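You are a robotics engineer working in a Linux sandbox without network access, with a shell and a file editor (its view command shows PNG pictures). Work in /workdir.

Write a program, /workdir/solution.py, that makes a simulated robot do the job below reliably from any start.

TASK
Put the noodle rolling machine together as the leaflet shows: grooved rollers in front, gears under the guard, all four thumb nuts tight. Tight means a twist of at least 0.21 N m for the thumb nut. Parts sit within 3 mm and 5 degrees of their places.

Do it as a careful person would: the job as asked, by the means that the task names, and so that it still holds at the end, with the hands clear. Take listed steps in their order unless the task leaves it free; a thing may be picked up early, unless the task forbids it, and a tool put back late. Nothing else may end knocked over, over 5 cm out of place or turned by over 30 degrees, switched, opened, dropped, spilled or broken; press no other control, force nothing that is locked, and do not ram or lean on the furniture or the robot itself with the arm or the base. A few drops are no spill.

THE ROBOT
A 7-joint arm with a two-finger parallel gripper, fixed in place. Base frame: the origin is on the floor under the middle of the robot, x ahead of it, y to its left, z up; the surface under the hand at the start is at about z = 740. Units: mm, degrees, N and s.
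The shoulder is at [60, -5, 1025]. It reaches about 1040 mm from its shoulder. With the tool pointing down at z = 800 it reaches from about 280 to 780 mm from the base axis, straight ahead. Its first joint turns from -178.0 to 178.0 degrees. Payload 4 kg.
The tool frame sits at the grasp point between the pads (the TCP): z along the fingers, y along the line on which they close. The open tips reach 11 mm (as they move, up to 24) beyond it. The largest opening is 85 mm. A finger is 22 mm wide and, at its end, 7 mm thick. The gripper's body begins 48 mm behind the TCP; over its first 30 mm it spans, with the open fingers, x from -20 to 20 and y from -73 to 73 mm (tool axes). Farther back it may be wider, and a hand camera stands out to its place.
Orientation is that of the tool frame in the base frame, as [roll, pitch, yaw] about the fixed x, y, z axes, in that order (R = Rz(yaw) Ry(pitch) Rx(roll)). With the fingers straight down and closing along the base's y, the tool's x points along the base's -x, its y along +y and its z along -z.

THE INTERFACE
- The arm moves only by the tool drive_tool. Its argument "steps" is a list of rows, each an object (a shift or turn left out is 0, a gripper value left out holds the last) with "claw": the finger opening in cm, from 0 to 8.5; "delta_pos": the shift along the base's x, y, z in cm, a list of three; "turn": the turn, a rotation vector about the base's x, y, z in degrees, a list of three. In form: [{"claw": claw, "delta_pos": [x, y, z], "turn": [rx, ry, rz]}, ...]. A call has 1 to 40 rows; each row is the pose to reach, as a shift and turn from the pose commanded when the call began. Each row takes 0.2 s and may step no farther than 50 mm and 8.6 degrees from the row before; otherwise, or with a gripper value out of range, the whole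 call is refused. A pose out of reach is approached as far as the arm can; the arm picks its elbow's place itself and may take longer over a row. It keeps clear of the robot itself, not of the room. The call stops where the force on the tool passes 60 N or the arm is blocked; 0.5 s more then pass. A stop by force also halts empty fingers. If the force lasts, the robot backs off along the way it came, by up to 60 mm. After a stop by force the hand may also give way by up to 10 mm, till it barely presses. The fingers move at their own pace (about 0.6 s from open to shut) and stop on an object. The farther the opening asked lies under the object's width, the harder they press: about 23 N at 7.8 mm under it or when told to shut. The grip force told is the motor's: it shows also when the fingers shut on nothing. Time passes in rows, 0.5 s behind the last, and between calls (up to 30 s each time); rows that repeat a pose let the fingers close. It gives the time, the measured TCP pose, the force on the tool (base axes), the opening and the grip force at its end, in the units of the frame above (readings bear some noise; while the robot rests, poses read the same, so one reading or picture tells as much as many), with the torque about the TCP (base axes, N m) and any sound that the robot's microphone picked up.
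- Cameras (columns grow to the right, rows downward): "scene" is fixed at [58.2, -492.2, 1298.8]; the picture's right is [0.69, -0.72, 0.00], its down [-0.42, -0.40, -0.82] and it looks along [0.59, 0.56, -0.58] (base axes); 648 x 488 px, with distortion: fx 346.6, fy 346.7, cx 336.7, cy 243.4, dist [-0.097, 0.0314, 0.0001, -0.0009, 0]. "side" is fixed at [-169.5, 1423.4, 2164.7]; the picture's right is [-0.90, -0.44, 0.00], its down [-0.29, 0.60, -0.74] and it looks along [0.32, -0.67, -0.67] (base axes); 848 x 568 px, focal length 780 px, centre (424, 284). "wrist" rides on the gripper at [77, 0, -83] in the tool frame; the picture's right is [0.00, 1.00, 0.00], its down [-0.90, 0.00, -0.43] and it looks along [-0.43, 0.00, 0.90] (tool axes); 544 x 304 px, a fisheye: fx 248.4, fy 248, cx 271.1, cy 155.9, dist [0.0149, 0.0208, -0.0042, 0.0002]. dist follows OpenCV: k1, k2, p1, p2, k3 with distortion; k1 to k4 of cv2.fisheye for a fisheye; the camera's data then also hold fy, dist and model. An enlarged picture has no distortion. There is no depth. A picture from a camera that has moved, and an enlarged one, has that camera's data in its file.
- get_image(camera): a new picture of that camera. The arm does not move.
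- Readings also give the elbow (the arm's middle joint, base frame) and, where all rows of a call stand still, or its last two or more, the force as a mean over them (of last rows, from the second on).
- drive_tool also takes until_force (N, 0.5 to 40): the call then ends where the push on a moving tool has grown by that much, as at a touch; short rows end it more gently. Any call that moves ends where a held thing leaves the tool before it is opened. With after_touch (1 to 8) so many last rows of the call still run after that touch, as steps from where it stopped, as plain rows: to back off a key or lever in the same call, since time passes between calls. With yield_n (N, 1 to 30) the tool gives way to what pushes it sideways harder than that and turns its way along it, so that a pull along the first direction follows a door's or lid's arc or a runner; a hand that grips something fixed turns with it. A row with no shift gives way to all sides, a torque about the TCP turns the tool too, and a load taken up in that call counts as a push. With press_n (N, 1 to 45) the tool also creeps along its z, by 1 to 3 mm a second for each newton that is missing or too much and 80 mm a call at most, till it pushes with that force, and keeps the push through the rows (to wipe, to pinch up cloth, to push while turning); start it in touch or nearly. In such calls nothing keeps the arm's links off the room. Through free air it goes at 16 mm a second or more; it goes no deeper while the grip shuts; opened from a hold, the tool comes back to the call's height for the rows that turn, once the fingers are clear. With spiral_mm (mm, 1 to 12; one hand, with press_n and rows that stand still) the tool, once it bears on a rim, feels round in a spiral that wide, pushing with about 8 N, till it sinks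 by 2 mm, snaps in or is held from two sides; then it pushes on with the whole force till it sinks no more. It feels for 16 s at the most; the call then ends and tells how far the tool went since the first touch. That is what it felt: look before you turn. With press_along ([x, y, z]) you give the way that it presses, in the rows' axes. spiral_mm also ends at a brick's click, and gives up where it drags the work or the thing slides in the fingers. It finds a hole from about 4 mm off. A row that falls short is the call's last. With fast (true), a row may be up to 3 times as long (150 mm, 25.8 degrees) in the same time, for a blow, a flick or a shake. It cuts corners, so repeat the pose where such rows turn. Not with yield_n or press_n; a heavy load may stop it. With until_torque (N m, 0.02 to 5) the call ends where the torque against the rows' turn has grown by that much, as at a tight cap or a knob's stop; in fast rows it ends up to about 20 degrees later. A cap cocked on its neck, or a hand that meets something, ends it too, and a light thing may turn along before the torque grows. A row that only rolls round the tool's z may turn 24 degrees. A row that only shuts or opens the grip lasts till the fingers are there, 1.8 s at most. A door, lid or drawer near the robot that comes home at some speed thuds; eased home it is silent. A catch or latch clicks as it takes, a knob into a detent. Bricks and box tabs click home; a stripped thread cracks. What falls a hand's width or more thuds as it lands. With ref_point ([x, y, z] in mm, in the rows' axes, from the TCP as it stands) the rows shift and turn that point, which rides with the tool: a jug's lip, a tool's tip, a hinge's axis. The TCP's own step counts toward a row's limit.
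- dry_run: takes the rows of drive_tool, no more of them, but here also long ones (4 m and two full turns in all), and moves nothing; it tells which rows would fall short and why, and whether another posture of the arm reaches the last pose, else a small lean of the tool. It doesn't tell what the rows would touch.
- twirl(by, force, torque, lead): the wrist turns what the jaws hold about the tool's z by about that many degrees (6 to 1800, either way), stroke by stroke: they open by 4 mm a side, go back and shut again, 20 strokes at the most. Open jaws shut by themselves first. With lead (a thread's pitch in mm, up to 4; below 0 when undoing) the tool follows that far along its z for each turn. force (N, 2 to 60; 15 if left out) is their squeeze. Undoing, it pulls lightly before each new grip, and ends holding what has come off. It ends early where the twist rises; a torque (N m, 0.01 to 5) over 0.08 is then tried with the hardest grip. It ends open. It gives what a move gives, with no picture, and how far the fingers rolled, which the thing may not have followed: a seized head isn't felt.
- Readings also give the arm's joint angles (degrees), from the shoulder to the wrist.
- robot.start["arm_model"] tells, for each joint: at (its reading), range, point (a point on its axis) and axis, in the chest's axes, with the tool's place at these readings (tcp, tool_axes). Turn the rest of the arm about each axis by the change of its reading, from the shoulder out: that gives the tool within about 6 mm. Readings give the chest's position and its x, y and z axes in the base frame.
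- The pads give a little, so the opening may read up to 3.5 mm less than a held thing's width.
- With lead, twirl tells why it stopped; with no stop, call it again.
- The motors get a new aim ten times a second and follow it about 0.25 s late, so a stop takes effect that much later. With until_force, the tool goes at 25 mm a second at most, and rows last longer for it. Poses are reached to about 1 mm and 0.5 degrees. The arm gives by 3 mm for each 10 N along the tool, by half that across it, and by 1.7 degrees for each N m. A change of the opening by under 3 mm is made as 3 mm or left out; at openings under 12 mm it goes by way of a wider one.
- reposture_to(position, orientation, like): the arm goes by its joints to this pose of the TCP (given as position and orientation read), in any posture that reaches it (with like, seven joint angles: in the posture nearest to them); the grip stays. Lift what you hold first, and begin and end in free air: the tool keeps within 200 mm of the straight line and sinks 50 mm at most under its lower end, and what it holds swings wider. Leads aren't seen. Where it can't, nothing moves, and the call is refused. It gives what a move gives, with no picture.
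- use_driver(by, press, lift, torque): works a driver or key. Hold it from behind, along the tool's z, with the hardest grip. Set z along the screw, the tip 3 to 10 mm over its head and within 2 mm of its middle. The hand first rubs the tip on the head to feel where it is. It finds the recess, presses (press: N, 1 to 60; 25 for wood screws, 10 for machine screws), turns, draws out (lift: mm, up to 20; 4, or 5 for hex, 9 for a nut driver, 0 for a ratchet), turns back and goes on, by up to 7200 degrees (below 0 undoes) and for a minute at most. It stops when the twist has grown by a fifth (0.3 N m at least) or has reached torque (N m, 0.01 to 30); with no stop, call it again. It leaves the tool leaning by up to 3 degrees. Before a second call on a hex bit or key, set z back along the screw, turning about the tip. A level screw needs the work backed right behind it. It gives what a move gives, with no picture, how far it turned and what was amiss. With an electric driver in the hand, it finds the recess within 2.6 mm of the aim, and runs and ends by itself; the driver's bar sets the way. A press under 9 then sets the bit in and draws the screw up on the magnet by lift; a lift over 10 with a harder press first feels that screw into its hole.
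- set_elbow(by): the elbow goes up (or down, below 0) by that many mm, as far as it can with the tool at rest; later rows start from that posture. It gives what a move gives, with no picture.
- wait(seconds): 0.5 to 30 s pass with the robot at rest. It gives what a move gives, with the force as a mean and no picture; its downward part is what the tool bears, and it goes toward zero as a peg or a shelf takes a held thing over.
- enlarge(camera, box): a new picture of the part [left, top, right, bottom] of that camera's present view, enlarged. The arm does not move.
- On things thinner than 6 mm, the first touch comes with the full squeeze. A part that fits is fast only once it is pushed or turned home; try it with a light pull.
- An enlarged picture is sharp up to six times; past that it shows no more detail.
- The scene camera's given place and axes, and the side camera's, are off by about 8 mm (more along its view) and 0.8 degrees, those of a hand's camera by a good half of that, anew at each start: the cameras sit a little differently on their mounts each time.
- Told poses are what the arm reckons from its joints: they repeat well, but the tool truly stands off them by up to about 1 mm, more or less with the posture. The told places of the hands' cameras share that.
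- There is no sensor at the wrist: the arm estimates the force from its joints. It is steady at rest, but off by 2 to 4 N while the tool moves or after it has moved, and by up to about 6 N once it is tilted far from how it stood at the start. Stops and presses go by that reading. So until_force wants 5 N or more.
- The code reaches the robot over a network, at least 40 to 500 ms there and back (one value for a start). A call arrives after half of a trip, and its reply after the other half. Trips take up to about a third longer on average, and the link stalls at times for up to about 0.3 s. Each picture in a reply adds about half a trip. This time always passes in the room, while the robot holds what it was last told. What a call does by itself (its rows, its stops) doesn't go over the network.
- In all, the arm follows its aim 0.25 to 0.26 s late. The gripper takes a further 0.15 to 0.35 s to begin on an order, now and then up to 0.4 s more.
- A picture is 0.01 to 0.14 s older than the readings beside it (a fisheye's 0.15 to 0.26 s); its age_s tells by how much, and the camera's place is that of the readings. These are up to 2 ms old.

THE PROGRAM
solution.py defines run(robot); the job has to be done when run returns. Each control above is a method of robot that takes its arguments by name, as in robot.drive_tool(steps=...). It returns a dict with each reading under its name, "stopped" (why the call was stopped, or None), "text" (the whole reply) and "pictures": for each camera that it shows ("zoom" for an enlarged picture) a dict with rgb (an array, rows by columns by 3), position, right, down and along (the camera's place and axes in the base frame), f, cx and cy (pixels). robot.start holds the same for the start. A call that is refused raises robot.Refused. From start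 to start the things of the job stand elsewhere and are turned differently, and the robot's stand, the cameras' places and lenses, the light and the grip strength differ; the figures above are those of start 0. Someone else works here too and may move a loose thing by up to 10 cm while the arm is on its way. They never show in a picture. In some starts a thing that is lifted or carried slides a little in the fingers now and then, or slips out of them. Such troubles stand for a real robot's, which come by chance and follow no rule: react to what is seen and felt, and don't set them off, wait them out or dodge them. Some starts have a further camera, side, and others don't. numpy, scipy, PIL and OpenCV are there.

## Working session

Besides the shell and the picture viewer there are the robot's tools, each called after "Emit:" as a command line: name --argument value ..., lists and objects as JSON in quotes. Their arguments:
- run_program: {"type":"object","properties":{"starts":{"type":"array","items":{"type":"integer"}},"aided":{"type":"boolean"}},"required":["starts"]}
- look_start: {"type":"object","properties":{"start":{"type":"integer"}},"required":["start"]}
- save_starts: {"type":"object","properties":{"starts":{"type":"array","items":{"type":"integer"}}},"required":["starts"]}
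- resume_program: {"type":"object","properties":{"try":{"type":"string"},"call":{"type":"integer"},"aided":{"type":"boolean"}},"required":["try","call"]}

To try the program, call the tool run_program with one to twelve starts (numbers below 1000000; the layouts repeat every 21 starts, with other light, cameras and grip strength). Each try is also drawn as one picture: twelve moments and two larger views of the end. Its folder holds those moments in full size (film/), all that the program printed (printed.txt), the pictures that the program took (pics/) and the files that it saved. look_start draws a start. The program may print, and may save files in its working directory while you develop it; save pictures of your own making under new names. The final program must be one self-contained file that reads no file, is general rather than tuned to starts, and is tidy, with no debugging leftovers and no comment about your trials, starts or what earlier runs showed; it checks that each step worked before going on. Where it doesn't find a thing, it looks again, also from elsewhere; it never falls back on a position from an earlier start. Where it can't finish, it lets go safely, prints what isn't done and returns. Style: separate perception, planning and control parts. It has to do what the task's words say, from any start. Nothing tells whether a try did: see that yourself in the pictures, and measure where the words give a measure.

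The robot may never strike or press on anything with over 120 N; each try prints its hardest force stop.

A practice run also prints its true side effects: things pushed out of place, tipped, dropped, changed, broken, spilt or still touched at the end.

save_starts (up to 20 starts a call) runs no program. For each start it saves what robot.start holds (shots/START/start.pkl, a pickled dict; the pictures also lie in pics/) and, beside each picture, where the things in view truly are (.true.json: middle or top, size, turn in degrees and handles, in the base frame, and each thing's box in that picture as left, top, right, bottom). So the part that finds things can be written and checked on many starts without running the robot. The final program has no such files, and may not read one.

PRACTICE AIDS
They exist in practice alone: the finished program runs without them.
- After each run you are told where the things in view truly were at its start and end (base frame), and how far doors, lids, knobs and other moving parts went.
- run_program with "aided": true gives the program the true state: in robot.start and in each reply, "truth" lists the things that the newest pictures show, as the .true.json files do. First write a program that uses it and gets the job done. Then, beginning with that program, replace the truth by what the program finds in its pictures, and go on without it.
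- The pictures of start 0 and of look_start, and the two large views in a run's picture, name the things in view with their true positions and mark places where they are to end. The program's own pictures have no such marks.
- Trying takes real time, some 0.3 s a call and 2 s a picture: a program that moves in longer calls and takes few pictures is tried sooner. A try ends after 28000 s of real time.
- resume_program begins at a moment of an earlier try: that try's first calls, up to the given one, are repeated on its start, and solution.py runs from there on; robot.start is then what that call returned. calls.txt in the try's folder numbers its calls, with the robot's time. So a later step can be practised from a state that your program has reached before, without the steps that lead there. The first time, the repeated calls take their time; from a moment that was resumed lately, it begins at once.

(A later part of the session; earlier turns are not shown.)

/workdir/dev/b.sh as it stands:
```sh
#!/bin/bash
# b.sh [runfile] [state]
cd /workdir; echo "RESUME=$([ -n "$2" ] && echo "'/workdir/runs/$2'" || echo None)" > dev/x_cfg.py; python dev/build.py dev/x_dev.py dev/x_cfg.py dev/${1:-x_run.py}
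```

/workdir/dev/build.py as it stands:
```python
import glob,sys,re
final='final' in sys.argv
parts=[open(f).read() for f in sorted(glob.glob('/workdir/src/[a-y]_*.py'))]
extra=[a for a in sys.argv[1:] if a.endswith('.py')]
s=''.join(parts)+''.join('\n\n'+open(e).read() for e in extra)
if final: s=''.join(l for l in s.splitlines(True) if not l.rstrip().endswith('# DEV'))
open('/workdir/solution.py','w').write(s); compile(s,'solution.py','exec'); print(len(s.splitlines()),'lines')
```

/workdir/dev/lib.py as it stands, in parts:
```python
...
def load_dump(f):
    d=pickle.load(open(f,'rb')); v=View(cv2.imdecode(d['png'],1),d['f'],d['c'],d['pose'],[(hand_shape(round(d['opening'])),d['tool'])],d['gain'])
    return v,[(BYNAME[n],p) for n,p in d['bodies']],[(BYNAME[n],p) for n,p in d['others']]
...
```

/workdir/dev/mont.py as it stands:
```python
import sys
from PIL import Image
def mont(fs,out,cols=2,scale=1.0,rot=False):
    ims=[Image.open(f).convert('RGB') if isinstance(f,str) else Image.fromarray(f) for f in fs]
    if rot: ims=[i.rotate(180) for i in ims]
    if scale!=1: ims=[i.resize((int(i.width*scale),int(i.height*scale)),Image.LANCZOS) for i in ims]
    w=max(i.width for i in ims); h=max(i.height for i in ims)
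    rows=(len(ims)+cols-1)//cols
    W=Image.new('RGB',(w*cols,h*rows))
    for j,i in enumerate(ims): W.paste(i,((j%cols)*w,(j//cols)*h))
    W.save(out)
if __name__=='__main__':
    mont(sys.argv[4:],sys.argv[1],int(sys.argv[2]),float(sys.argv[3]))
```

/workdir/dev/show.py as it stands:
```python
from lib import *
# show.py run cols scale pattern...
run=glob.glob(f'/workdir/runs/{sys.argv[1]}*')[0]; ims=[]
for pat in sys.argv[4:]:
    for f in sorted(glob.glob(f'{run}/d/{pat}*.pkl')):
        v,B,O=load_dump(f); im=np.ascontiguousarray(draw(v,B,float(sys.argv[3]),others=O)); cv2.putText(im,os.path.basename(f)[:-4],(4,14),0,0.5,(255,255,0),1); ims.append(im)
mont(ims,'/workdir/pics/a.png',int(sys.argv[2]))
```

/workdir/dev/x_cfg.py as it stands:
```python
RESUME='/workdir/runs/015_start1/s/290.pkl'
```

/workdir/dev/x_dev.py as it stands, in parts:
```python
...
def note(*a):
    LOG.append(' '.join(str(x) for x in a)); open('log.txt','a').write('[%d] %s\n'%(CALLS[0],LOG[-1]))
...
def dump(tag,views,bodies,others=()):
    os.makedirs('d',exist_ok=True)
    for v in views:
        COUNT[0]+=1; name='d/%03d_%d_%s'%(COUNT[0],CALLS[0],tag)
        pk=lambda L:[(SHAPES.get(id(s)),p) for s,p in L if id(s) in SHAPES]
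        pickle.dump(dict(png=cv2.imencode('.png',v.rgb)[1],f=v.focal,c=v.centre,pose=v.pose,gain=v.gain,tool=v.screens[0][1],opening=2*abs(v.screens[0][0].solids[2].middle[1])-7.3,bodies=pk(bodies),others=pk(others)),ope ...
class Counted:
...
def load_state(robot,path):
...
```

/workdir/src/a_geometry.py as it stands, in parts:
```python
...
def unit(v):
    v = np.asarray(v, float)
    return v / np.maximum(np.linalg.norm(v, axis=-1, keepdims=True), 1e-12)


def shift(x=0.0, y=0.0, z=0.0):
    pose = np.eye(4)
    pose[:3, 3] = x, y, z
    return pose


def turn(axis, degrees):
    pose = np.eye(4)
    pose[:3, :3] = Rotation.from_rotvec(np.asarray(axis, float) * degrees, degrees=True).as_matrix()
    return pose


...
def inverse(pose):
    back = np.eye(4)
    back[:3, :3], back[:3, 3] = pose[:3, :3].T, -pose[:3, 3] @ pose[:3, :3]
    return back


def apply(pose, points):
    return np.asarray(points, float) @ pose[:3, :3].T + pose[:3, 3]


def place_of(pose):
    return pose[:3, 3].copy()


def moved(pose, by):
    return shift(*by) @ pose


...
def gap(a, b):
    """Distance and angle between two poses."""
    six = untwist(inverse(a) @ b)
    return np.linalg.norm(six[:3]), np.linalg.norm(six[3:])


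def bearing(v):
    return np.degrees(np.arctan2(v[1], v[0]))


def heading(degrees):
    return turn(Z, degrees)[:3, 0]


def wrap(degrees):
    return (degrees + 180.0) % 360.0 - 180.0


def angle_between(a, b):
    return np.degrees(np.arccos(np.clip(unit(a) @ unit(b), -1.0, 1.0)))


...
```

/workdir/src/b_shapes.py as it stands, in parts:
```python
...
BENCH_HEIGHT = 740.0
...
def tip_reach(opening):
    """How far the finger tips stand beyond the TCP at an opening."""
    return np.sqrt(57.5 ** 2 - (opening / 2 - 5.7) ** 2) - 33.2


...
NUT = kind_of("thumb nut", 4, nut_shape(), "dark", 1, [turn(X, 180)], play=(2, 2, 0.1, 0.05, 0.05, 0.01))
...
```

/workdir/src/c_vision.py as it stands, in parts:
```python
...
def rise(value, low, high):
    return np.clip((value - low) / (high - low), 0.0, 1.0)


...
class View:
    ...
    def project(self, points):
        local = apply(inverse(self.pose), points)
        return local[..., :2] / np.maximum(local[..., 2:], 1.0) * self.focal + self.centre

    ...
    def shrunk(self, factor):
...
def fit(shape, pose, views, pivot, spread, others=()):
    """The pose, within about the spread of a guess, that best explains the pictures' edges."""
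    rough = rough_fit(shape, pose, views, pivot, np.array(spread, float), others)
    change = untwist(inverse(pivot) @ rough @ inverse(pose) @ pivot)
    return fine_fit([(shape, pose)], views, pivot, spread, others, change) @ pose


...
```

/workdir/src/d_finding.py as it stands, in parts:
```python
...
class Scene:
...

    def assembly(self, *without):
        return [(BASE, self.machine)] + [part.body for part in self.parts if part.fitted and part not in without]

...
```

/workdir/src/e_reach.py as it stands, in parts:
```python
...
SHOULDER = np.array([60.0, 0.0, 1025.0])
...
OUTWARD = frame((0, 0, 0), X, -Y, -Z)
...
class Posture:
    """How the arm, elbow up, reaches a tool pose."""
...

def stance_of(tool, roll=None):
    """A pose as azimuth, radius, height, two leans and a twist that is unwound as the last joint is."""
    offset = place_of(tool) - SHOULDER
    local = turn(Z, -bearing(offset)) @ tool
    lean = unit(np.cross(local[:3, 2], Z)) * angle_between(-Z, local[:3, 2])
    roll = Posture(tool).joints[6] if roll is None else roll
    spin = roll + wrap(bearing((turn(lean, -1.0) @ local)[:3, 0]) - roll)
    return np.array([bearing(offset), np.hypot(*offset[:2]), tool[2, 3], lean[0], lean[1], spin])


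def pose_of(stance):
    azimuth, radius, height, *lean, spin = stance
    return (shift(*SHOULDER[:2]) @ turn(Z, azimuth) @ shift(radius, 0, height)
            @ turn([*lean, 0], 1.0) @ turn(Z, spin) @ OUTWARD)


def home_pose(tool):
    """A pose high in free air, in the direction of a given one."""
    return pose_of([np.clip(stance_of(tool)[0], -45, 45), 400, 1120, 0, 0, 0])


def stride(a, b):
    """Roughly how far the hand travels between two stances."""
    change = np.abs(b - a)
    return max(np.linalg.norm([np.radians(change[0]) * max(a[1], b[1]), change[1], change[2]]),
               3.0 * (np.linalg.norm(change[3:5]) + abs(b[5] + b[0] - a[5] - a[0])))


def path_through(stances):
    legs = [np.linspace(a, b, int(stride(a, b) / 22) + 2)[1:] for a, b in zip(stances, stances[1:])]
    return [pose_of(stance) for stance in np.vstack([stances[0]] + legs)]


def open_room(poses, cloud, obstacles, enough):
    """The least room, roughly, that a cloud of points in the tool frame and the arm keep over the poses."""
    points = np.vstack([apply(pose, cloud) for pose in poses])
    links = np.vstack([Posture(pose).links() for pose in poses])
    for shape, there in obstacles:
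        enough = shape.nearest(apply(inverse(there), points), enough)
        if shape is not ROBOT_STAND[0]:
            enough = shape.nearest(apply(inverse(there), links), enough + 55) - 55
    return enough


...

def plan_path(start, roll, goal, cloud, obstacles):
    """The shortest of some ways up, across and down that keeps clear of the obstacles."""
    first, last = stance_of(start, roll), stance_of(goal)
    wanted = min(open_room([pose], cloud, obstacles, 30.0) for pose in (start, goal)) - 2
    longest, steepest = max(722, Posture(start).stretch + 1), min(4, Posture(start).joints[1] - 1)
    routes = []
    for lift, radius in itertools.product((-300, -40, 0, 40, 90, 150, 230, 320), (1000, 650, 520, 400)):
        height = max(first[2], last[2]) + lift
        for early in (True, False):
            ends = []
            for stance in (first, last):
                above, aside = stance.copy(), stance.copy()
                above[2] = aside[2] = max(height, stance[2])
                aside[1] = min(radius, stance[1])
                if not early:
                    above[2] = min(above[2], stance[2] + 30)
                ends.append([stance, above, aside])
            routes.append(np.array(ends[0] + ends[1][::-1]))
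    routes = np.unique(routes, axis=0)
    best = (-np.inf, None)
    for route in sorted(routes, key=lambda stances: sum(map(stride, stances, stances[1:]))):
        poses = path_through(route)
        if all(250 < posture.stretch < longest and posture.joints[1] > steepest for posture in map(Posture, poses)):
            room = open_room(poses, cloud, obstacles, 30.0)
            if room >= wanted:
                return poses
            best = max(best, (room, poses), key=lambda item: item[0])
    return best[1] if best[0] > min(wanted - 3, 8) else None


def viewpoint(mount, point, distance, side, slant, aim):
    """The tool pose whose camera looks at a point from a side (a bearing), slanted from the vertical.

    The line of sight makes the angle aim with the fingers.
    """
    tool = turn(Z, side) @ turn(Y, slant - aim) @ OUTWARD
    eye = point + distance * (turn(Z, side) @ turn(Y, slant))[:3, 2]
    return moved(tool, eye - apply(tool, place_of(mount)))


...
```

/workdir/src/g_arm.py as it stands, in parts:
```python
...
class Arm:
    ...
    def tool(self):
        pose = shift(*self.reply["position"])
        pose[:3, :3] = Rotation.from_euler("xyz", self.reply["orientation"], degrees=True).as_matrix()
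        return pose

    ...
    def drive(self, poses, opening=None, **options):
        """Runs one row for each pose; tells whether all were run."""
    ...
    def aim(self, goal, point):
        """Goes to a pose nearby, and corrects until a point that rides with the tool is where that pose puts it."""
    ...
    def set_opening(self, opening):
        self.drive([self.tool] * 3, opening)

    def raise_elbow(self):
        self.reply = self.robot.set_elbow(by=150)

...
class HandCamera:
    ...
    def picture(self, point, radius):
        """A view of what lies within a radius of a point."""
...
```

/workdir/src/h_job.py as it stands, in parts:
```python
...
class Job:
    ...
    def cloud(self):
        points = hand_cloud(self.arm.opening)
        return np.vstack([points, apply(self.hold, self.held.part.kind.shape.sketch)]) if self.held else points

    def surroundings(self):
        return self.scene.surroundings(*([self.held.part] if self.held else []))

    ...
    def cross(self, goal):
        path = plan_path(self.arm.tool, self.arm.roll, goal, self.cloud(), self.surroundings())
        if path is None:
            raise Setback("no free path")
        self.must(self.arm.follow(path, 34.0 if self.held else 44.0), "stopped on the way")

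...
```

View /workdir/pics/a.png

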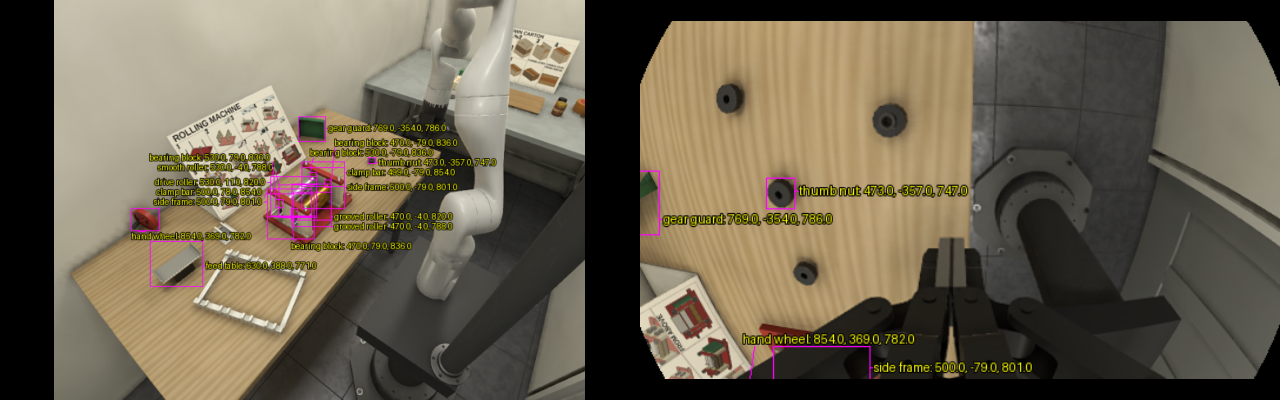

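```bash
cd /workdir; python - <<'E'
p='src/e_reach.py'; s=open(p).read()
a=s.index('def stance_of('); b=s.index('def open_room(')
s=s[:a]+'''def stance_of(tool, roll=None):
    """A pose as its offset from the shoulder, two leans, and a twist that is unwound as the last joint is."""
    offset = place_of(tool) - SHOULDER
    local = turn(Z, -bearing(offset)) @ tool
    lean = unit(np.cross(local[:3, 2], Z)) * angle_between(-Z, local[:3, 2])
    roll = Posture(tool).joints[6] if roll is None else roll
    spin = roll + wrap(bearing((turn(lean, -1.0) @ local)[:3, 0]) - roll)
    return np.r_[offset, lean[:2], spin]


def pose_of(stance):
    return (shift(*SHOULDER + stance[:3]) @ turn(Z, bearing(stance)) @ turn([*stance[3:5], 0], 1.0)
            @ turn(Z, stance[5]) @ OUTWARD)


def home_pose(tool):
    """A pose high in free air, in the direction of a given one."""
    return pose_of(np.r_[400 * heading(np.clip(bearing(stance_of(tool)), -45, 45)) + 95 * Z, 0, 0, 0])


def stances_through(corners):
    """Stances on the straight ways between some, about a finger's width apart."""
    legs = [corners[:1]]
    for a, b in zip(corners, corners[1:]):
        turning = np.linalg.norm((b - a)[3:5]) + abs(b[5] + bearing(b) - a[5] - bearing(a))
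        legs.append(np.linspace(a, b, int(np.ceil(max(np.linalg.norm((b - a)[:3]), 3 * turning) / 22)) + 1)[1:])
    return np.vstack(legs)


def routes(first, last):
    """Ways from one stance to another: low and then up, or up, across and down."""
    def placed(stance, height, radius=np.inf):
        scale = min(1.0, radius / np.hypot(*stance[:2]))
        return np.r_[scale * stance[:2], max(height, stance[2]), stance[3:]]

    span = np.linalg.norm((last - first)[:2])
    for lift, short in itertools.product((0, 30, 70), (130, 200)):
        if span > short and last[2] > first[2] + lift:
            below = np.r_[last[:2] + (first - last)[:2] * short / span, first[2] + lift, last[3:]]
            yield [first, placed(first, below[2]), below, placed(below, last[2]), last]
    for lift, radius in itertools.product((-300, -40, 0, 40, 90, 150, 230, 320), (1000, 650, 520, 400)):
        height = max(first[2], last[2]) + lift
        a, b = placed(first, height, radius), placed(last, height, radius)
        middle = (a + b) / 2
        middle[:2] = unit(middle[:2]) * (np.hypot(*a[:2]) + np.hypot(*b[:2])) / 2
        for step, via in itertools.product((30, 1000), ([], [middle])):
            up, down = (placed(end, min(height, end[2] + step)) for end in (first, last))
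            yield [first, up, a, *via, b, down, last]


'''+s[b:]
a=s.index('def plan_path('); b=s.index('def viewpoint(')
s=s[:a]+'''def plan_path(start, roll, goal, cloud, obstacles, risk):
    """The cheapest route that keeps clear of the obstacles; the risk adds to the cost of its points."""
    wanted = min(open_room([pose], cloud, obstacles, 30.0) for pose in (start, goal)) - 2
    longest, steepest = max(722, Posture(start).stretch + 1), min(4, Posture(start).joints[1] - 1)
    ways = [stances_through(corners) for corners in routes(stance_of(start, roll), stance_of(goal))]
    costs = [len(way) + np.abs(np.diff(way[:, :3], axis=0)).sum() / 1000 + risk(SHOULDER + way[:, :3]).sum() for way in ways]
    best = (-np.inf, None)
    for k in np.unique(np.round(costs, 3), return_index=True)[1]:
        poses = [start] + [pose_of(stance) for stance in ways[k][1:-1]] + [goal]
        if all(250 < posture.stretch < longest and posture.joints[1] > steepest for posture in map(Posture, poses)):
            room = open_room(poses, cloud, obstacles, 30.0)
            if room >= wanted:
                return poses
            best = max(best, (room, poses), key=lambda item: item[0])
    return best[1] if best[0] > min(wanted - 3, 8) else None


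'''+s[b:]
open(p,'w').write(s)
p='src/d_finding.py'; s=open(p).read()
s=s.replace('''    def assembly(self''','''    def drop_risk(self, points):
        """How bad it is to lose a part at these points: high up, over the machine, or near the bench's edge."""
        local = apply(inverse(self.bench), points)
        inside = np.minimum(local[:, :2] - self.limits[:, 0], self.limits[:, 1] - local[:, :2]).min(1)
        beside = np.max(np.abs(local[:, :2]) - [75, 95], axis=1)
        return 20 * rise(inside, 90, 0) + 3 * rise(beside, 30, 0) + local[:, 2] / 60

    def assembly(self''')
open(p,'w').write(s)
p='src/h_job.py'; s=open(p).read()
s=s.replace('''        path = plan_path(self.arm.tool, self.arm.roll, goal, self.cloud(), self.surroundings())
''','''        risk = self.scene.drop_risk if self.held else lambda points: 3 * rise(points[:, 2], BENCH_HEIGHT + 150, BENCH_HEIGHT + 110)
        path = plan_path(self.arm.tool, self.arm.roll, goal, self.cloud(), self.surroundings(), risk)
''').replace("34.0 if self.held","30.0 if self.held")
open(p,'w').write(s)
E
dev/b.sh x_exp.py 015_start1/s/290.pkl
```

```text
1842 lines
```

Emit:
resume_program --try "015_start1" --call 290 --aided true

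```text
start 1: the program ran to its end; ended at 762 s after 46 calls; force stops 0; side effects: none; picture: runs/017_start1/film.png
truly, at the start (base frame, mm): side frame middle [527.0, -191.0, 787.0], turned -97.0 degrees; clamp bar middle [355.0, -255.0, 746.0], turned 0.0 degrees; side frame middle [651.0, -256.0, 787.0], turned -94.0 degrees; clamp bar middle [397.0, -236.0, 746.0], turned -6.0 degrees; grooved roller middle [352.0, 271.0, 764.0], turned -70.0 degrees; grooved roller middle [410.0, 291.0, 764.0], turned -70.0 degrees; smooth roller middle [469.0, 312.0, 764.0], turned -70.0 degrees; drive roller middle [522.0, 348.0, 764.0], turned -70.0 degrees; bearing block middle [316.0, -276.0, 751.0], turned 175.0 degrees; bearing block middle [614.0, -426.0, 751.0], turned 16.0 degrees; bearing block middle [461.0, -443.0, 751.0], turned 168.0 degrees; bearing block middle [641.0, -75.0, 751.0], turned 147.0 degrees; gear guard middle [769.0, -354.0, 786.0], turned -67.0 degrees; feed table middle [630.0, 388.0, 771.0], turned -92.0 degrees; hand wheel middle [854.0, 369.0, 782.0], turned -72.0 degrees; thumb nut middle [473.0, -357.0, 747.0], turned -63.0 degrees
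truly, at the end (base frame, mm): side frame middle [500.0, 79.0, 801.0], turned -90.0 degrees; clamp bar middle [499.0, -79.0, 854.0], turned 90.0 degrees; side frame middle [500.0, -79.0, 801.0], turned -90.0 degrees; clamp bar middle [500.0, 78.0, 854.0], turned -90.0 degrees; grooved roller middle [470.0, -4.0, 820.0], turned -90.0 degrees; grooved roller middle [470.0, -4.0, 788.0], turned -90.0 degrees; smooth roller middle [530.0, -4.0, 788.0], turned -90.0 degrees; drive roller middle [530.0, 11.0, 820.0], turned -90.0 degrees; bearing block middle [530.0, -79.0, 836.0], turned 90.0 degrees; bearing block middle [470.0, -79.0, 836.0], turned 90.0 degrees; bearing block middle [470.0, 79.0, 836.0], turned -90.0 degrees; bearing block middle [530.0, 79.0, 836.0], turned 90.0 degrees; gear guard middle [769.0, -354.0, 786.0], turned -67.0 degrees; feed table middle [630.0, 388.0, 771.0], turned -92.0 degrees; hand wheel middle [854.0, 369.0, 782.0], turned -72.0 degrees; thumb nut middle [473.0, -357.0, 747.0], turned -63.0 degrees
```

```bash
cd /workdir; cut -c1-330 runs/017_start1/log.txt | grep -v -E "^(position|orien|force|torque|gripper|joint|elbow|chest|$)"
```

```text
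[294]   see thumb nut 0.97 [-0.43 -0.23  0.03  0.02  0.   -0.  ]
[296]   at grasp [ 0.27  0.14  0.52 -0.1   0.12  0.  ]
[297]   closed 28.8 26.6 [ 0.17  0.04 -0.68 -0.1   0.12  0.  ] [-0.8  0.3  0.7]
[301]   hold 0.98 [-1.64 -0.12  0.81 -0.33  1.89  0.01] width 28.3 F [ 0.2  0.2 -1. ]
[302]   machine [-0.4  -0.06  0.52  0.01 -0.05  0.1 ]
[307]   aimed [-0.15  0.31  0.42  0.04 -0.11  0.11]
[308]     push left -2.5 off [-0.18  0.72  2.49] F [-0.9  0.5 -0.5] None
[309]     push left -7.5 off [ 0.21 -0.46  7.5 ] F [-0.9  0.3  0.7] stopped in row 11: the force on the tool changed by as much as was asked; the commanded pose now lies on the row's line, as far along as the tool got
[309] z [-66.23  78.63 113.04] [3.7, 22.2, -12.8, 110.6, 8.8, 48.7, 75.5]
[310] [{'name': 'thumb nut', 'centre': [473.0, -357.0, 747.0], 'size': [29.0, 29.0, 15.0], 'yaw': -63.0, 'tilt': 0, 'foot_top_z': [740.0, 755.0]}]
[311] tw [-65.8  79.6 139.9] [179.1, -2.2, -83.1] 600.2 None 720.0 5 42.5 [43.6, 25.3, 41.1, 111.6, -18.2, 51.1, -76.6]
[313] [{'name': 'thumb nut', 'centre': [473.0, -357.0, 747.0], 'size': [29.0, 29.0, 15.0], 'yaw': -63.0, 'tilt': 0, 'foot_top_z': [740.0, 755.0]}]
[314] tw [-65.5   80.5  138.89] [178.3, -2.6, -83.3] 660.4 None 720.0 6 42.5 [43.9, 26.0, 41.4, 110.8, -18.1, 52.1, -77.1]
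[316] [{'name': 'thumb nut', 'centre': [473.0, -357.0, 747.0], 'size': [29.0, 29.0, 15.0], 'yaw': -63.0, 'tilt': 0, 'foot_top_z': [740.0, 755.0]}]
[317] tw [-65.7   79.8  138.59] [178.6, -2.6, -83.5] 722.0 None 720.0 6 42.5 [45.7, 26.5, 44.0, 111.2, -19.6, 52.1, -75.7]
[319] [{'name': 'thumb nut', 'centre': [473.0, -357.0, 747.0], 'size': [29.0, 29.0, 15.0], 'yaw': -63.0, 'tilt': 0, 'foot_top_z': [740.0, 755.0]}]
[320] tw [-65.7   80.3  138.69] [179.6, -2.7, -103.5] 734.3 the twist at the wrist rose to the torque asked for 11.0 2 42.7 [48.8, 27.7, 49.0, 111.4, -22.8, 53.0, -92.2]
[322] [{'name': 'thumb nut', 'centre': [473.0, -357.0, 747.0], 'size': [29.0, 29.0, 15.0], 'yaw': -63.0, 'tilt': 0, 'foot_top_z': [740.0, 755.0]}]
[322] time_s: 734.3
mean force: [-0.19, 0.52, -1.63]
fingers rolled: 11.0
strokes: 2
stopped: the twist at the wrist rose to the torque asked for
[325] turned (np.float64(0.10000000000004493), np.float64(0.4999999999999843)) stopped in row 2: the torque grew by the amount asked; the commanded pose is now the measured one [-0.04, -0.19, -0.01] 28.3 26.7
[329] torques 0.16 0.07 0.15 0.03 (np.float64(0.09999999999996101), np.float64(0.09999999999998105))
[332] turned (np.float64(0.360555127546398), np.float64(29.769274613877954)) None [-0.01, 0.08, 0.08] 28.3 27.2
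[336] torques 0.02 0.1 -0.14 -0.24 (np.float64(0.4582575694956099), np.float64(30.468486031318037))
```

```bash
cd /workdir; cat > dev/x_exp.py <<'E'
def twist_now(arm,n=12):
    v=[]
    for i in range(n): arm.reply=arm.robot.wait(seconds=0.5); v.append(arm.reply['torque'][2])
    return np.round([np.mean(v),np.std(v)],3)
def run(robot):
    robot=Counted(robot); job=load_state(robot,RESUME); arm=job.arm
    seat=next(s for s in job.seats if s.part is None)
    c=apply(job.scene.machine,place_of(seat.pose))
    def pic(): v=job.camera.picture(c+12*Z,22); dump('nut',[v],[])
    t=moved(turn(Z,60)@OUTWARD,c+[0,0,3+tip_reach(29)])
    arm.aim(t,np.zeros(3)); arm.raise_elbow(); pic()
    note('open',twist_now(arm),place_of(arm.tool)-c)
    arm.set_opening(0); note('shut',twist_now(arm),arm.opening); t0=arm.tool; pic()
    for k in range(1,9):
        arm.drive([arm.tool@turn(Z,j) for j in (2,4,4)])
        note(k,gap(t0,arm.tool)[1].round(1),twist_now(arm),arm.opening)
        if k%2==0: pic()
    arm.set_opening(38); note('open',gap(t0,arm.tool)[1].round(1),twist_now(arm)); pic()
E
dev/b.sh x_exp.py 017_start1/s/322.pkl
```

```text
1831 lines
```

Emit:
resume_program --try "017_start1" --call 322

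```text
start 1: the program ran to its end; ended at 901 s after 152 calls; force stops 0; side effects: none; picture: runs/018_start1/film.png
truly, at the start (base frame, mm): side frame middle [527.0, -191.0, 787.0], turned -97.0 degrees; clamp bar middle [355.0, -255.0, 746.0], turned 0.0 degrees; side frame middle [651.0, -256.0, 787.0], turned -94.0 degrees; clamp bar middle [397.0, -236.0, 746.0], turned -6.0 degrees; grooved roller middle [352.0, 271.0, 764.0], turned -70.0 degrees; grooved roller middle [410.0, 291.0, 764.0], turned -70.0 degrees; smooth roller middle [469.0, 312.0, 764.0], turned -70.0 degrees; drive roller middle [522.0, 348.0, 764.0], turned -70.0 degrees; bearing block middle [316.0, -276.0, 751.0], turned 175.0 degrees; bearing block middle [614.0, -426.0, 751.0], turned 16.0 degrees; bearing block middle [461.0, -443.0, 751.0], turned 168.0 degrees; bearing block middle [641.0, -75.0, 751.0], turned 147.0 degrees; gear guard middle [769.0, -354.0, 786.0], turned -67.0 degrees; feed table middle [630.0, 388.0, 771.0], turned -92.0 degrees; hand wheel middle [854.0, 369.0, 782.0], turned -72.0 degrees; thumb nut middle [473.0, -357.0, 747.0], turned -63.0 degrees
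truly, at the end (base frame, mm): side frame middle [500.0, 79.0, 801.0], turned -90.0 degrees; clamp bar middle [499.0, -79.0, 854.0], turned 90.0 degrees; side frame middle [500.0, -79.0, 801.0], turned -90.0 degrees; clamp bar middle [500.0, 78.0, 854.0], turned -90.0 degrees; grooved roller middle [470.0, -4.0, 820.0], turned -90.0 degrees; grooved roller middle [470.0, -4.0, 788.0], turned -90.0 degrees; smooth roller middle [530.0, -4.0, 788.0], turned -90.0 degrees; drive roller middle [530.0, 11.0, 820.0], turned -90.0 degrees; bearing block middle [530.0, -79.0, 836.0], turned 90.0 degrees; bearing block middle [470.0, -79.0, 836.0], turned 90.0 degrees; bearing block middle [470.0, 79.0, 836.0], turned -90.0 degrees; bearing block middle [530.0, 79.0, 836.0], turned 90.0 degrees; gear guard middle [769.0, -354.0, 786.0], turned -67.0 degrees; feed table middle [630.0, 388.0, 771.0], turned -92.0 degrees; hand wheel middle [854.0, 369.0, 782.0], turned -72.0 degrees; thumb nut middle [473.0, -357.0, 747.0], turned -63.0 degrees
```

```bash
cd /workdir; cut -c1-330 runs/018_start1/log.txt; cd dev; python show.py 018 4 0.6 '*nut'
```

```text
[338] open [-0.18  0.  ] [-0.39 -0.02 26.8 ]
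[351] shut [-0.17  0.09] 28.1
[365] 1 3.0 [0.02 0.12] 28.1
[378] 2 7.3 [0.14 0.1 ] 28.3
[392] 3 11.5 [0.13 0.11] 28.3
[405] 4 15.0 [0.07 0.13] 28.3
[419] 5 19.2 [-0.13  0.11] 28.8
[432] 6 23.3 [-0.11  0.14] 28.8
[446] 7 27.3 [-0.07  0.11] 28.8
[459] 8 31.6 [-0.14  0.11] 28.3
[473] open 32.0 [0.02 0.01]
```

View /workdir/pics/a.png

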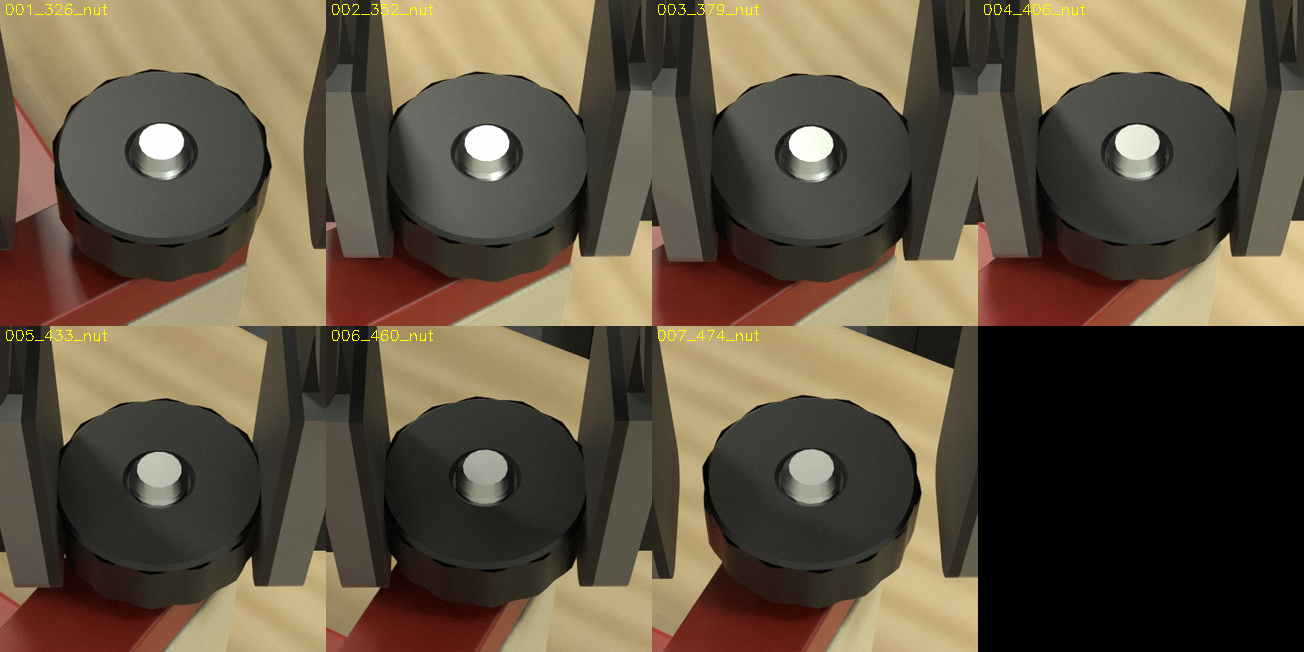

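```bash
cd /workdir; cat > dev/x_exp.py <<'E'
def run(robot):
    robot=Counted(robot); job=load_state(robot,RESUME); arm=job.arm
    seat=next(s for s in job.seats if s.part is None)
    c=apply(job.scene.machine,place_of(seat.pose))
    def pic(): v=job.camera.picture(c+12*Z,22); dump('nut',[v],[(NUT.shape,shift(*c))])
    t=moved(turn(Z,100)@OUTWARD,c+[0,0,3+tip_reach(29)])
    arm.aim(t,np.zeros(3)); arm.raise_elbow(); pic()
    arm.set_opening(0); t0=arm.tool; pic()
    for k in range(1,23):
        arm.drive([arm.tool@turn(Z,j) for j in (4,8)])
        note(k,gap(t0,arm.tool)[1].round(1),arm.reply['torque'],arm.reply['force'],arm.opening,place_of(arm.tool)-c)
        pic()
    arm.set_opening(38); note('open',gap(t0,arm.tool)[1].round(1)); pic()
E
dev/b.sh x_exp.py 017_start1/s/322.pkl
cat > dev/t_knurl.py <<'E'
from lib import *
run=glob.glob(f'/workdir/runs/{sys.argv[1]}*')[0]; rows=[]; prev=None
for f in sorted(glob.glob(f'{run}/d/*_nut.pkl')):
    v,B,O=load_dump(f); p=B[0][1]
    p=fit(NUT.shape,p,[v.shrunk(2)],p,(1,1,1,.05,.05,.01))
    yaw=bearing(v.screens[0][1][:3,0]); a=np.radians(np.arange(-55,55,0.5)+yaw)
    r=np.linspace(13,15,12)[:,None]
    pts=np.stack([r*np.cos(a),r*np.sin(a),np.full((12,len(a)),14.2)],-1)+place_of(p)
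    strip=cv2.remap(v.tone.mean(2),v.project(pts).astype(np.float32),None,cv2.INTER_LINEAR); rows.append(strip); rows.append(np.full((2,len(a)),255))
    s=strip.min(0); s=s-cv2.blur(s[None],(45,1))[0]
    amp=[np.sum(s*np.exp(-1j*n*a)) for n in (12,14,15,16,18)]
    print(os.path.basename(f)[:7],'yaw %.1f'%yaw,np.abs(amp).round(0),'phase16 %.1f'%(np.degrees(-np.angle(amp[3]))/16),'phase14 %.1f'%(np.degrees(-np.angle(amp[1]))/14),place_of(p))
cv2.imwrite('/workdir/pics/a.png',cv2.resize(np.clip(np.vstack(rows)*1.5,0,255).astype(np.uint8),None,fx=2,fy=2))
E
```

```text
1826 lines
```

Emit:
resume_program --try "017_start1" --call 322

```text
start 1: the program ran to its end; ended at 776 s after 57 calls; force stops 0; side effects: nm nut1 is still touched; picture: runs/019_start1/film.png
truly, at the start (base frame, mm): side frame middle [527.0, -191.0, 787.0], turned -97.0 degrees; clamp bar middle [355.0, -255.0, 746.0], turned 0.0 degrees; side frame middle [651.0, -256.0, 787.0], turned -94.0 degrees; clamp bar middle [397.0, -236.0, 746.0], turned -6.0 degrees; grooved roller middle [352.0, 271.0, 764.0], turned -70.0 degrees; grooved roller middle [410.0, 291.0, 764.0], turned -70.0 degrees; smooth roller middle [469.0, 312.0, 764.0], turned -70.0 degrees; drive roller middle [522.0, 348.0, 764.0], turned -70.0 degrees; bearing block middle [316.0, -276.0, 751.0], turned 175.0 degrees; bearing block middle [614.0, -426.0, 751.0], turned 16.0 degrees; bearing block middle [461.0, -443.0, 751.0], turned 168.0 degrees; bearing block middle [641.0, -75.0, 751.0], turned 147.0 degrees; gear guard middle [769.0, -354.0, 786.0], turned -67.0 degrees; feed table middle [630.0, 388.0, 771.0], turned -92.0 degrees; hand wheel middle [854.0, 369.0, 782.0], turned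 -72.0 degrees; thumb nut middle [473.0, -357.0, 747.0], turned -63.0 degrees
truly, at the end (base frame, mm): side frame middle [500.0, 79.0, 801.0], turned -90.0 degrees; clamp bar middle [499.0, -79.0, 854.0], turned 90.0 degrees; side frame middle [500.0, -79.0, 801.0], turned -90.0 degrees; clamp bar middle [500.0, 78.0, 854.0], turned -90.0 degrees; grooved roller middle [470.0, -4.0, 820.0], turned -90.0 degrees; grooved roller middle [470.0, -4.0, 788.0], turned -90.0 degrees; smooth roller middle [530.0, -4.0, 788.0], turned -90.0 degrees; drive roller middle [530.0, 11.0, 820.0], turned -90.0 degrees; bearing block middle [530.0, -79.0, 836.0], turned 90.0 degrees; bearing block middle [470.0, 79.0, 836.0], turned -90.0 degrees; bearing block middle [530.0, 79.0, 836.0], turned 90.0 degrees; gear guard middle [769.0, -354.0, 786.0], turned -67.0 degrees; feed table middle [630.0, 388.0, 771.0], turned -92.0 degrees; hand wheel middle [854.0, 369.0, 782.0], turned -72.0 degrees; thumb nut middle [473.0, -357.0, 747.0], turned -63.0 degrees; thumb nut middle [434.0, 79.0, 868.0], turned 100.0 degrees
```

```bash
cd /workdir; cut -c1-330 runs/019_start1/log.txt; cd dev; python t_knurl.py 019
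```

```text
[334] 1 0.0 [-0.07, 0.23, 0.0] [-2.5, -0.7, -0.2] 28.1 [-0.19 -0.52 26.4 ]
[336] 2 0.3 [-0.14, 0.13, 0.2] [2.7, 1.9, -1.6] 28.1 [-0.29 -0.52 26.4 ]
[338] 3 0.4 [-0.04, 0.01, 0.21] [3.4, 4.7, -1.6] 28.1 [-0.39 -0.52 26.3 ]
[340] 4 0.8 [0.03, 0.03, 0.35] [6.0, 5.6, -1.3] 28.1 [-0.49 -0.52 26.3 ]
[342] 5 1.0 [0.04, -0.1, 0.24] [8.8, 7.3, -1.3] 28.1 [-0.49 -0.52 26.3 ]
[344] 6 1.4 [0.0, 0.0, 0.27] [10.8, 8.7, -0.9] 28.1 [-0.59 -0.52 26.2 ]
[346] 7 1.7 [0.06, -0.19, 0.38] [11.4, 11.4, -0.9] 28.1 [-0.69 -0.62 26.2 ]
[348] 8 1.8 [0.05, -0.2, 0.26] [13.9, 13.0, -0.9] 28.1 [-0.69 -0.62 26.1 ]
[350] 9 2.3 [0.15, -0.31, 0.32] [16.6, 14.2, -0.9] 28.1 [-0.79 -0.62 26.1 ]
[352] 10 2.8 [0.01, -0.17, 0.32] [18.1, 18.2, -1.8] 28.3 [-0.89 -0.62 26.  ]
[354] 11 2.9 [0.08, -0.16, 0.24] [21.2, 19.7, -1.8] 28.3 [-0.79 -0.52 26.  ]
[356] 12 3.5 [0.15, -0.36, 0.26] [23.4, 20.9, -1.3] 28.3 [-0.99 -0.52 25.9 ]
[358] 13 3.8 [0.12, -0.27, 0.27] [26.2, 22.5, -1.3] 28.3 [-0.99 -0.62 25.9 ]
[360] 14 3.9 [0.16, -0.27, 0.22] [25.7, 24.9, -1.2] 28.3 [-0.99 -0.62 25.9 ]
[362] 15 4.6 [0.17, -0.19, 0.32] [26.1, 25.6, -1.4] 28.3 [-1.09 -0.72 25.8 ]
[364] 16 4.8 [0.19, -0.19, 0.29] [26.0, 26.2, -1.5] 28.3 [-1.19 -0.82 25.7 ]
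[366] 17 5.1 [0.28, -0.24, 0.35] [24.8, 26.1, -1.3] 28.3 [-1.19 -0.82 25.7 ]
[368] 18 5.3 [0.3, -0.34, 0.28] [24.0, 28.2, -2.1] 28.3 [-1.19 -0.92 25.7 ]
[370] 19 5.8 [0.38, -0.14, 0.24] [25.0, 28.9, -1.8] 28.8 [-1.19 -0.92 25.6 ]
[372] 20 6.3 [0.26, -0.08, 0.29] [24.6, 30.0, -1.4] 28.8 [-1.29 -0.92 25.5 ]
[374] 21 6.6 [0.25, -0.2, 0.35] [24.0, 30.5, -1.5] 28.8 [-1.29 -1.02 25.5 ]
[376] 22 6.8 [0.26, -0.12, 0.32] [24.2, 31.4, -1.5] 28.8 [-1.19 -1.12 25.6 ]
[378] open 6.8
001_331 yaw 119.0 [1868. 3863. 3728. 2695.  300.] phase16 -7.0 phase14 0.9 [434.48  78.4  859.8 ]
002_333 yaw 119.0 [1739. 3763. 3544. 2476.  418.] phase16 -7.2 phase14 1.2 [434.66  77.91 859.2 ]
003_335 yaw 119.0 [1675. 3786. 3638. 2620.  161.] phase16 -6.8 phase14 1.4 [434.74  78.15 859.63]
004_337 yaw 118.8 [1701. 3977. 3873. 2830.  116.] phase16 -6.7 phase14 1.4 [434.76  78.16 859.68]
005_339 yaw 118.7 [1821. 3831. 3598. 2512.  354.] phase16 -7.4 phase14 0.9 [434.57  78.14 859.46]
006_341 yaw 118.4 [1757. 3825. 3667. 2641.  221.] phase16 -6.9 phase14 1.2 [434.65  78.1  859.5 ]
007_343 yaw 118.2 [1679. 3731. 3574. 2557.  223.] phase16 -7.2 phase14 1.0 [434.72  77.95 859.33]
008_345 yaw 117.9 [1819. 3892. 3698. 2627.  220.] phase16 -7.1 phase14 1.0 [434.7   78.13 859.48]
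009_347 yaw 117.8 [1770. 3849. 3643. 2561.  396.] phase16 -7.8 phase14 0.5 [434.57  77.98 859.37]
010_349 yaw 117.7 [1896. 4000. 3746. 2582.  451.] phase16 -7.9 phase14 0.4 [434.56  78.06 859.36]
011_351 yaw 117.3 [1744. 3913. 3770. 2739.   66.] phase16 -7.1 phase14 1.0 [434.71  78.14 859.58]
012_353 yaw 116.9 [1897. 4063. 3843. 2703.  276.] phase16 -8.1 phase14 0.1 [434.51  78.18 859.41]
013_355 yaw 116.8 [1846. 3944. 3720. 2620.  313.] phase16 -8.2 phase14 0.1 [434.67  78.21 859.4 ]
014_357 yaw 116.5 [1778. 3894. 3721. 2660.  335.] phase16 -8.4 phase14 -0.2 [434.52  78.42 859.67]
015_359 yaw 116.3 [1731. 3757. 3606. 2592.  291.] phase16 -8.5 phase14 -0.4 [434.55  78.37 859.72]
016_361 yaw 116.3 [1873. 3973. 3786. 2715.  243.] phase16 -8.4 phase14 -0.3 [434.58  78.46 859.76]
017_363 yaw 115.9 [1815. 3918. 3782. 2761.  265.] phase16 -8.5 phase14 -0.3 [434.59  78.49 859.82]
018_365 yaw 115.9 [1922. 3891. 3602. 2483.  206.] phase16 -8.4 phase14 -0.4 [434.51  78.5  859.84]
019_367 yaw 115.6 [1906. 3943. 3677. 2549.  255.] phase16 -8.7 phase14 -0.7 [434.57  78.54 859.87]
020_369 yaw 115.4 [1906. 3902. 3633. 2519.  225.] phase16 -8.9 phase14 -0.9 [434.53  78.46 859.86]
021_371 yaw 115.1 [1926. 3982. 3709. 2563.  291.] phase16 -9.1 phase14 -1.0 [434.56  78.58 859.99]
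022_373 yaw 114.7 [1902. 3889. 3600. 2461.  319.] phase16 -9.3 phase14 -1.3 [434.63  78.51 859.69]
023_375 yaw 114.6 [2042. 3969. 3614. 2444.  274.] phase16 -9.2 phase14 -1.4 [434.67  78.5  859.72]
024_377 yaw 114.4 [1950. 3789. 3482. 2408.  119.] phase16 -9.6 phase14 -1.6 [434.77  78.45 859.69]
025_379 yaw 113.4 [2167. 3947. 3642. 2613.  184.] phase16 -9.9 phase14 -2.4 [434.49  78.56 860.25]
```

```bash
cd /workdir; sed -i 's/turn(Z,100)@OUTWARD/turn(Z,70)@OUTWARD/; s/range(1,23)/range(1,21)/' dev/x_exp.py; sed -i 's/for n in (12,14,15,16,18)/for n in (13,14,15,16)/; s/.phase16 %.1f.%(np.degrees(-np.angle(amp\[3\]))\/16),.phase14 %.1f.%(np.degrees(-np.angle(amp\[1\]))\/14),place_of(p))/"phase14 %.1f"%(np.degrees(-np.angle(amp[1]))\/14))/' dev/t_knurl.py; dev/b.sh x_exp.py 017_start1/s/322.pkl
```

```text
1826 lines
```

Emit:
resume_program --try "017_start1" --call 322

```text
start 1: the program ran to its end; ended at 774 s after 50 calls; force stops 0; side effects: none; picture: runs/020_start1/film.png
truly, at the start (base frame, mm): side frame middle [527.0, -191.0, 787.0], turned -97.0 degrees; clamp bar middle [355.0, -255.0, 746.0], turned 0.0 degrees; side frame middle [651.0, -256.0, 787.0], turned -94.0 degrees; clamp bar middle [397.0, -236.0, 746.0], turned -6.0 degrees; grooved roller middle [352.0, 271.0, 764.0], turned -70.0 degrees; grooved roller middle [410.0, 291.0, 764.0], turned -70.0 degrees; smooth roller middle [469.0, 312.0, 764.0], turned -70.0 degrees; drive roller middle [522.0, 348.0, 764.0], turned -70.0 degrees; bearing block middle [316.0, -276.0, 751.0], turned 175.0 degrees; bearing block middle [614.0, -426.0, 751.0], turned 16.0 degrees; bearing block middle [461.0, -443.0, 751.0], turned 168.0 degrees; bearing block middle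 [641.0, -75.0, 751.0], turned 147.0 degrees; gear guard middle [769.0, -354.0, 786.0], turned -67.0 degrees; feed table middle [630.0, 388.0, 771.0], turned -92.0 degrees; hand wheel middle [854.0, 369.0, 782.0], turned -72.0 degrees; thumb nut middle [473.0, -357.0, 747.0], turned -63.0 degrees
truly, at the end (base frame, mm): side frame middle [500.0, 79.0, 801.0], turned -90.0 degrees; clamp bar middle [499.0, -79.0, 854.0], turned 90.0 degrees; side frame middle [500.0, -79.0, 801.0], turned -90.0 degrees; clamp bar middle [500.0, 78.0, 854.0], turned -90.0 degrees; grooved roller middle [470.0, -4.0, 820.0], turned -90.0 degrees; grooved roller middle [470.0, -4.0, 788.0], turned -90.0 degrees; smooth roller middle [530.0, -4.0, 788.0], turned -90.0 degrees; drive roller middle [530.0, 11.0, 820.0], turned -90.0 degrees; bearing block middle [530.0, -79.0, 836.0], turned 90.0 degrees; bearing block middle [470.0, -79.0, 836.0], turned 90.0 degrees; bearing block middle [470.0, 79.0, 836.0], turned -90.0 degrees; bearing block middle [530.0, 79.0, 836.0], turned 90.0 degrees; gear guard middle [769.0, -354.0, 786.0], turned -67.0 degrees; feed table middle [630.0, 388.0, 771.0], turned -92.0 degrees; hand wheel middle [854.0, 369.0, 782.0], turned -72.0 degrees; thumb nut middle [473.0, -357.0, 747.0], turned -63.0 degrees
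```

```bash
cd /workdir; cut -c1-330 runs/020_start1/log.txt > /tmp/a; cd dev; python t_knurl.py 020 | tail -n +3 | awk '{print $3,$NF}' > /tmp/b; paste /tmp/a /tmp/b
```

```text
[331] 1 7.6 [-0.09, -0.13, -0.16] [0.3, 0.6, -0.8] 28.3 [ 0.01  0.18 25.6 ]	62.4 1.1
[333] 2 15.7 [0.03, 0.0, -0.14] [0.5, -0.7, -2.1] 28.3 [ 0.11  0.18 25.5 ]	54.3 -1.0
[335] 3 23.4 [-0.24, -0.05, 0.05] [1.5, 0.3, -5.5] 28.3 [ 0.01  0.08 25.4 ]	46.6 -4.2
[337] 4 31.4 [-0.05, 0.14, 0.12] [-1.6, -1.5, -3.9] 28.8 [-0.59 -0.42 25.6 ]	38.6 -4.1
[339] 5 39.8 [-0.09, 0.02, 0.07] [-0.7, 0.5, -4.4] 28.3 [ 0.61  0.48 25.7 ]	30.2 -4.6
[341] 6 47.3 [-0.13, 0.16, 0.2] [-0.7, 0.3, -4.4] 28.1 [-0.39 -0.12 25.8 ]	22.7 -4.8
[343] 7 55.5 [0.17, 0.05, -0.05] [-0.3, -1.2, -4.8] 28.8 [ 0.21  0.18 25.5 ]	14.5 -4.5
[345] 8 63.6 [0.23, -0.07, 0.23] [0.0, -1.2, -3.9] 28.8 [ 0.51  0.08 25.5 ]	6.4 -5.1
[347] 9 71.6 [-0.06, 0.27, 0.02] [-0.1, -0.5, -4.3] 28.3 [-0.29  0.08 25.5 ]	-1.6 -5.5
[349] 10 79.3 [-0.12, 0.09, 0.26] [-1.0, -0.5, -3.3] 28.1 [ 0.11 -0.02 25.8 ]	-9.3 -4.8
[351] 11 87.4 [-0.06, -0.13, 0.32] [0.4, -1.7, -2.0] 28.8 [ 0.01 -0.02 25.6 ]	-17.4 -6.5
[353] 12 95.7 [0.06, 0.07, 0.29] [-1.3, 0.5, -4.3] 28.8 [-0.59  0.18 25.6 ]	-25.7 -7.3
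[355] 13 104.0 [0.09, 0.04, 0.12] [-1.1, 0.2, -4.4] 28.3 [-0.79  0.38 25.6 ]	-34.0 -6.3
[357] 14 111.3 [0.0, -0.11, 0.36] [-0.1, -1.0, -5.5] 28.1 [ 0.21 -0.42 25.8 ]	-41.3 -6.7
[359] 15 119.3 [-0.07, -0.16, 0.15] [-0.3, -2.1, -5.5] 28.8 [-0.29  0.28 25.6 ]	-49.3 -7.4
[361] 16 127.3 [0.22, 0.17, 0.15] [-0.8, -0.4, -6.4] 28.8 [-0.39  0.68 25.7 ]	-57.3 -7.6
[363] 17 136.0 [-0.21, 0.11, 0.03] [0.7, -1.2, -5.9] 28.3 [ 0.21 -0.72 25.8 ]	-66.0 -7.6
[365] 18 143.3 [-0.07, 0.02, 0.28] [0.4, 1.4, -2.5] 28.3 [-0.29  0.78 25.6 ]	-73.3 -7.4
[367] 19 151.6 [-0.02, 0.0, 0.13] [-0.2, -0.2, -5.2] 28.8 [ 0.11 -0.22 25.7 ]	-81.6 -7.8
[369] 20 159.9 [-0.17, -0.1, 0.0] [1.4, -2.0, -5.1] 28.8 [ 0.01 -0.42 25.7 ]	-89.9 -7.6
[371] open 159.9	-89.9 -9.1
```

```bash
cd /workdir/dev; sed -i 's/p=B\[0\]\[1\]/p=B[0][1] if B else shift(434.4,79.2,860)/' t_knurl.py; python t_knurl.py 020 >/dev/null; cp ../pics/a.png ../pics/b.png; python t_knurl.py 018; python - <<'E'
import cv2,numpy as np
a=cv2.imread('/workdir/pics/a.png');b=cv2.imread('/workdir/pics/b.png')
a=np.vstack([a,np.zeros((b.shape[0]-a.shape[0],a.shape[1],3),np.uint8)])
cv2.imwrite('/workdir/pics/a.png',np.hstack([a,b]))
E
```

```text
001_326 yaw 60.1 [2354. 3166. 3244. 2493.] phase14 1.6
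002_352 yaw 60.0 [2732. 3690. 3777. 2904.] phase14 1.1
003_379 yaw 52.5 [2504. 3261. 3393. 2788.] phase14 -3.0
004_406 yaw 44.4 [2519. 3172. 3284. 2723.] phase14 -6.8
005_433 yaw 36.4 [2661. 3382. 3296. 2402.] phase14 -6.8
006_460 yaw 28.0 [2412. 3229. 3259. 2441.] phase14 -6.5
007_474 yaw 28.1 [2477. 3427. 3501. 2594.] phase14 -5.8
```

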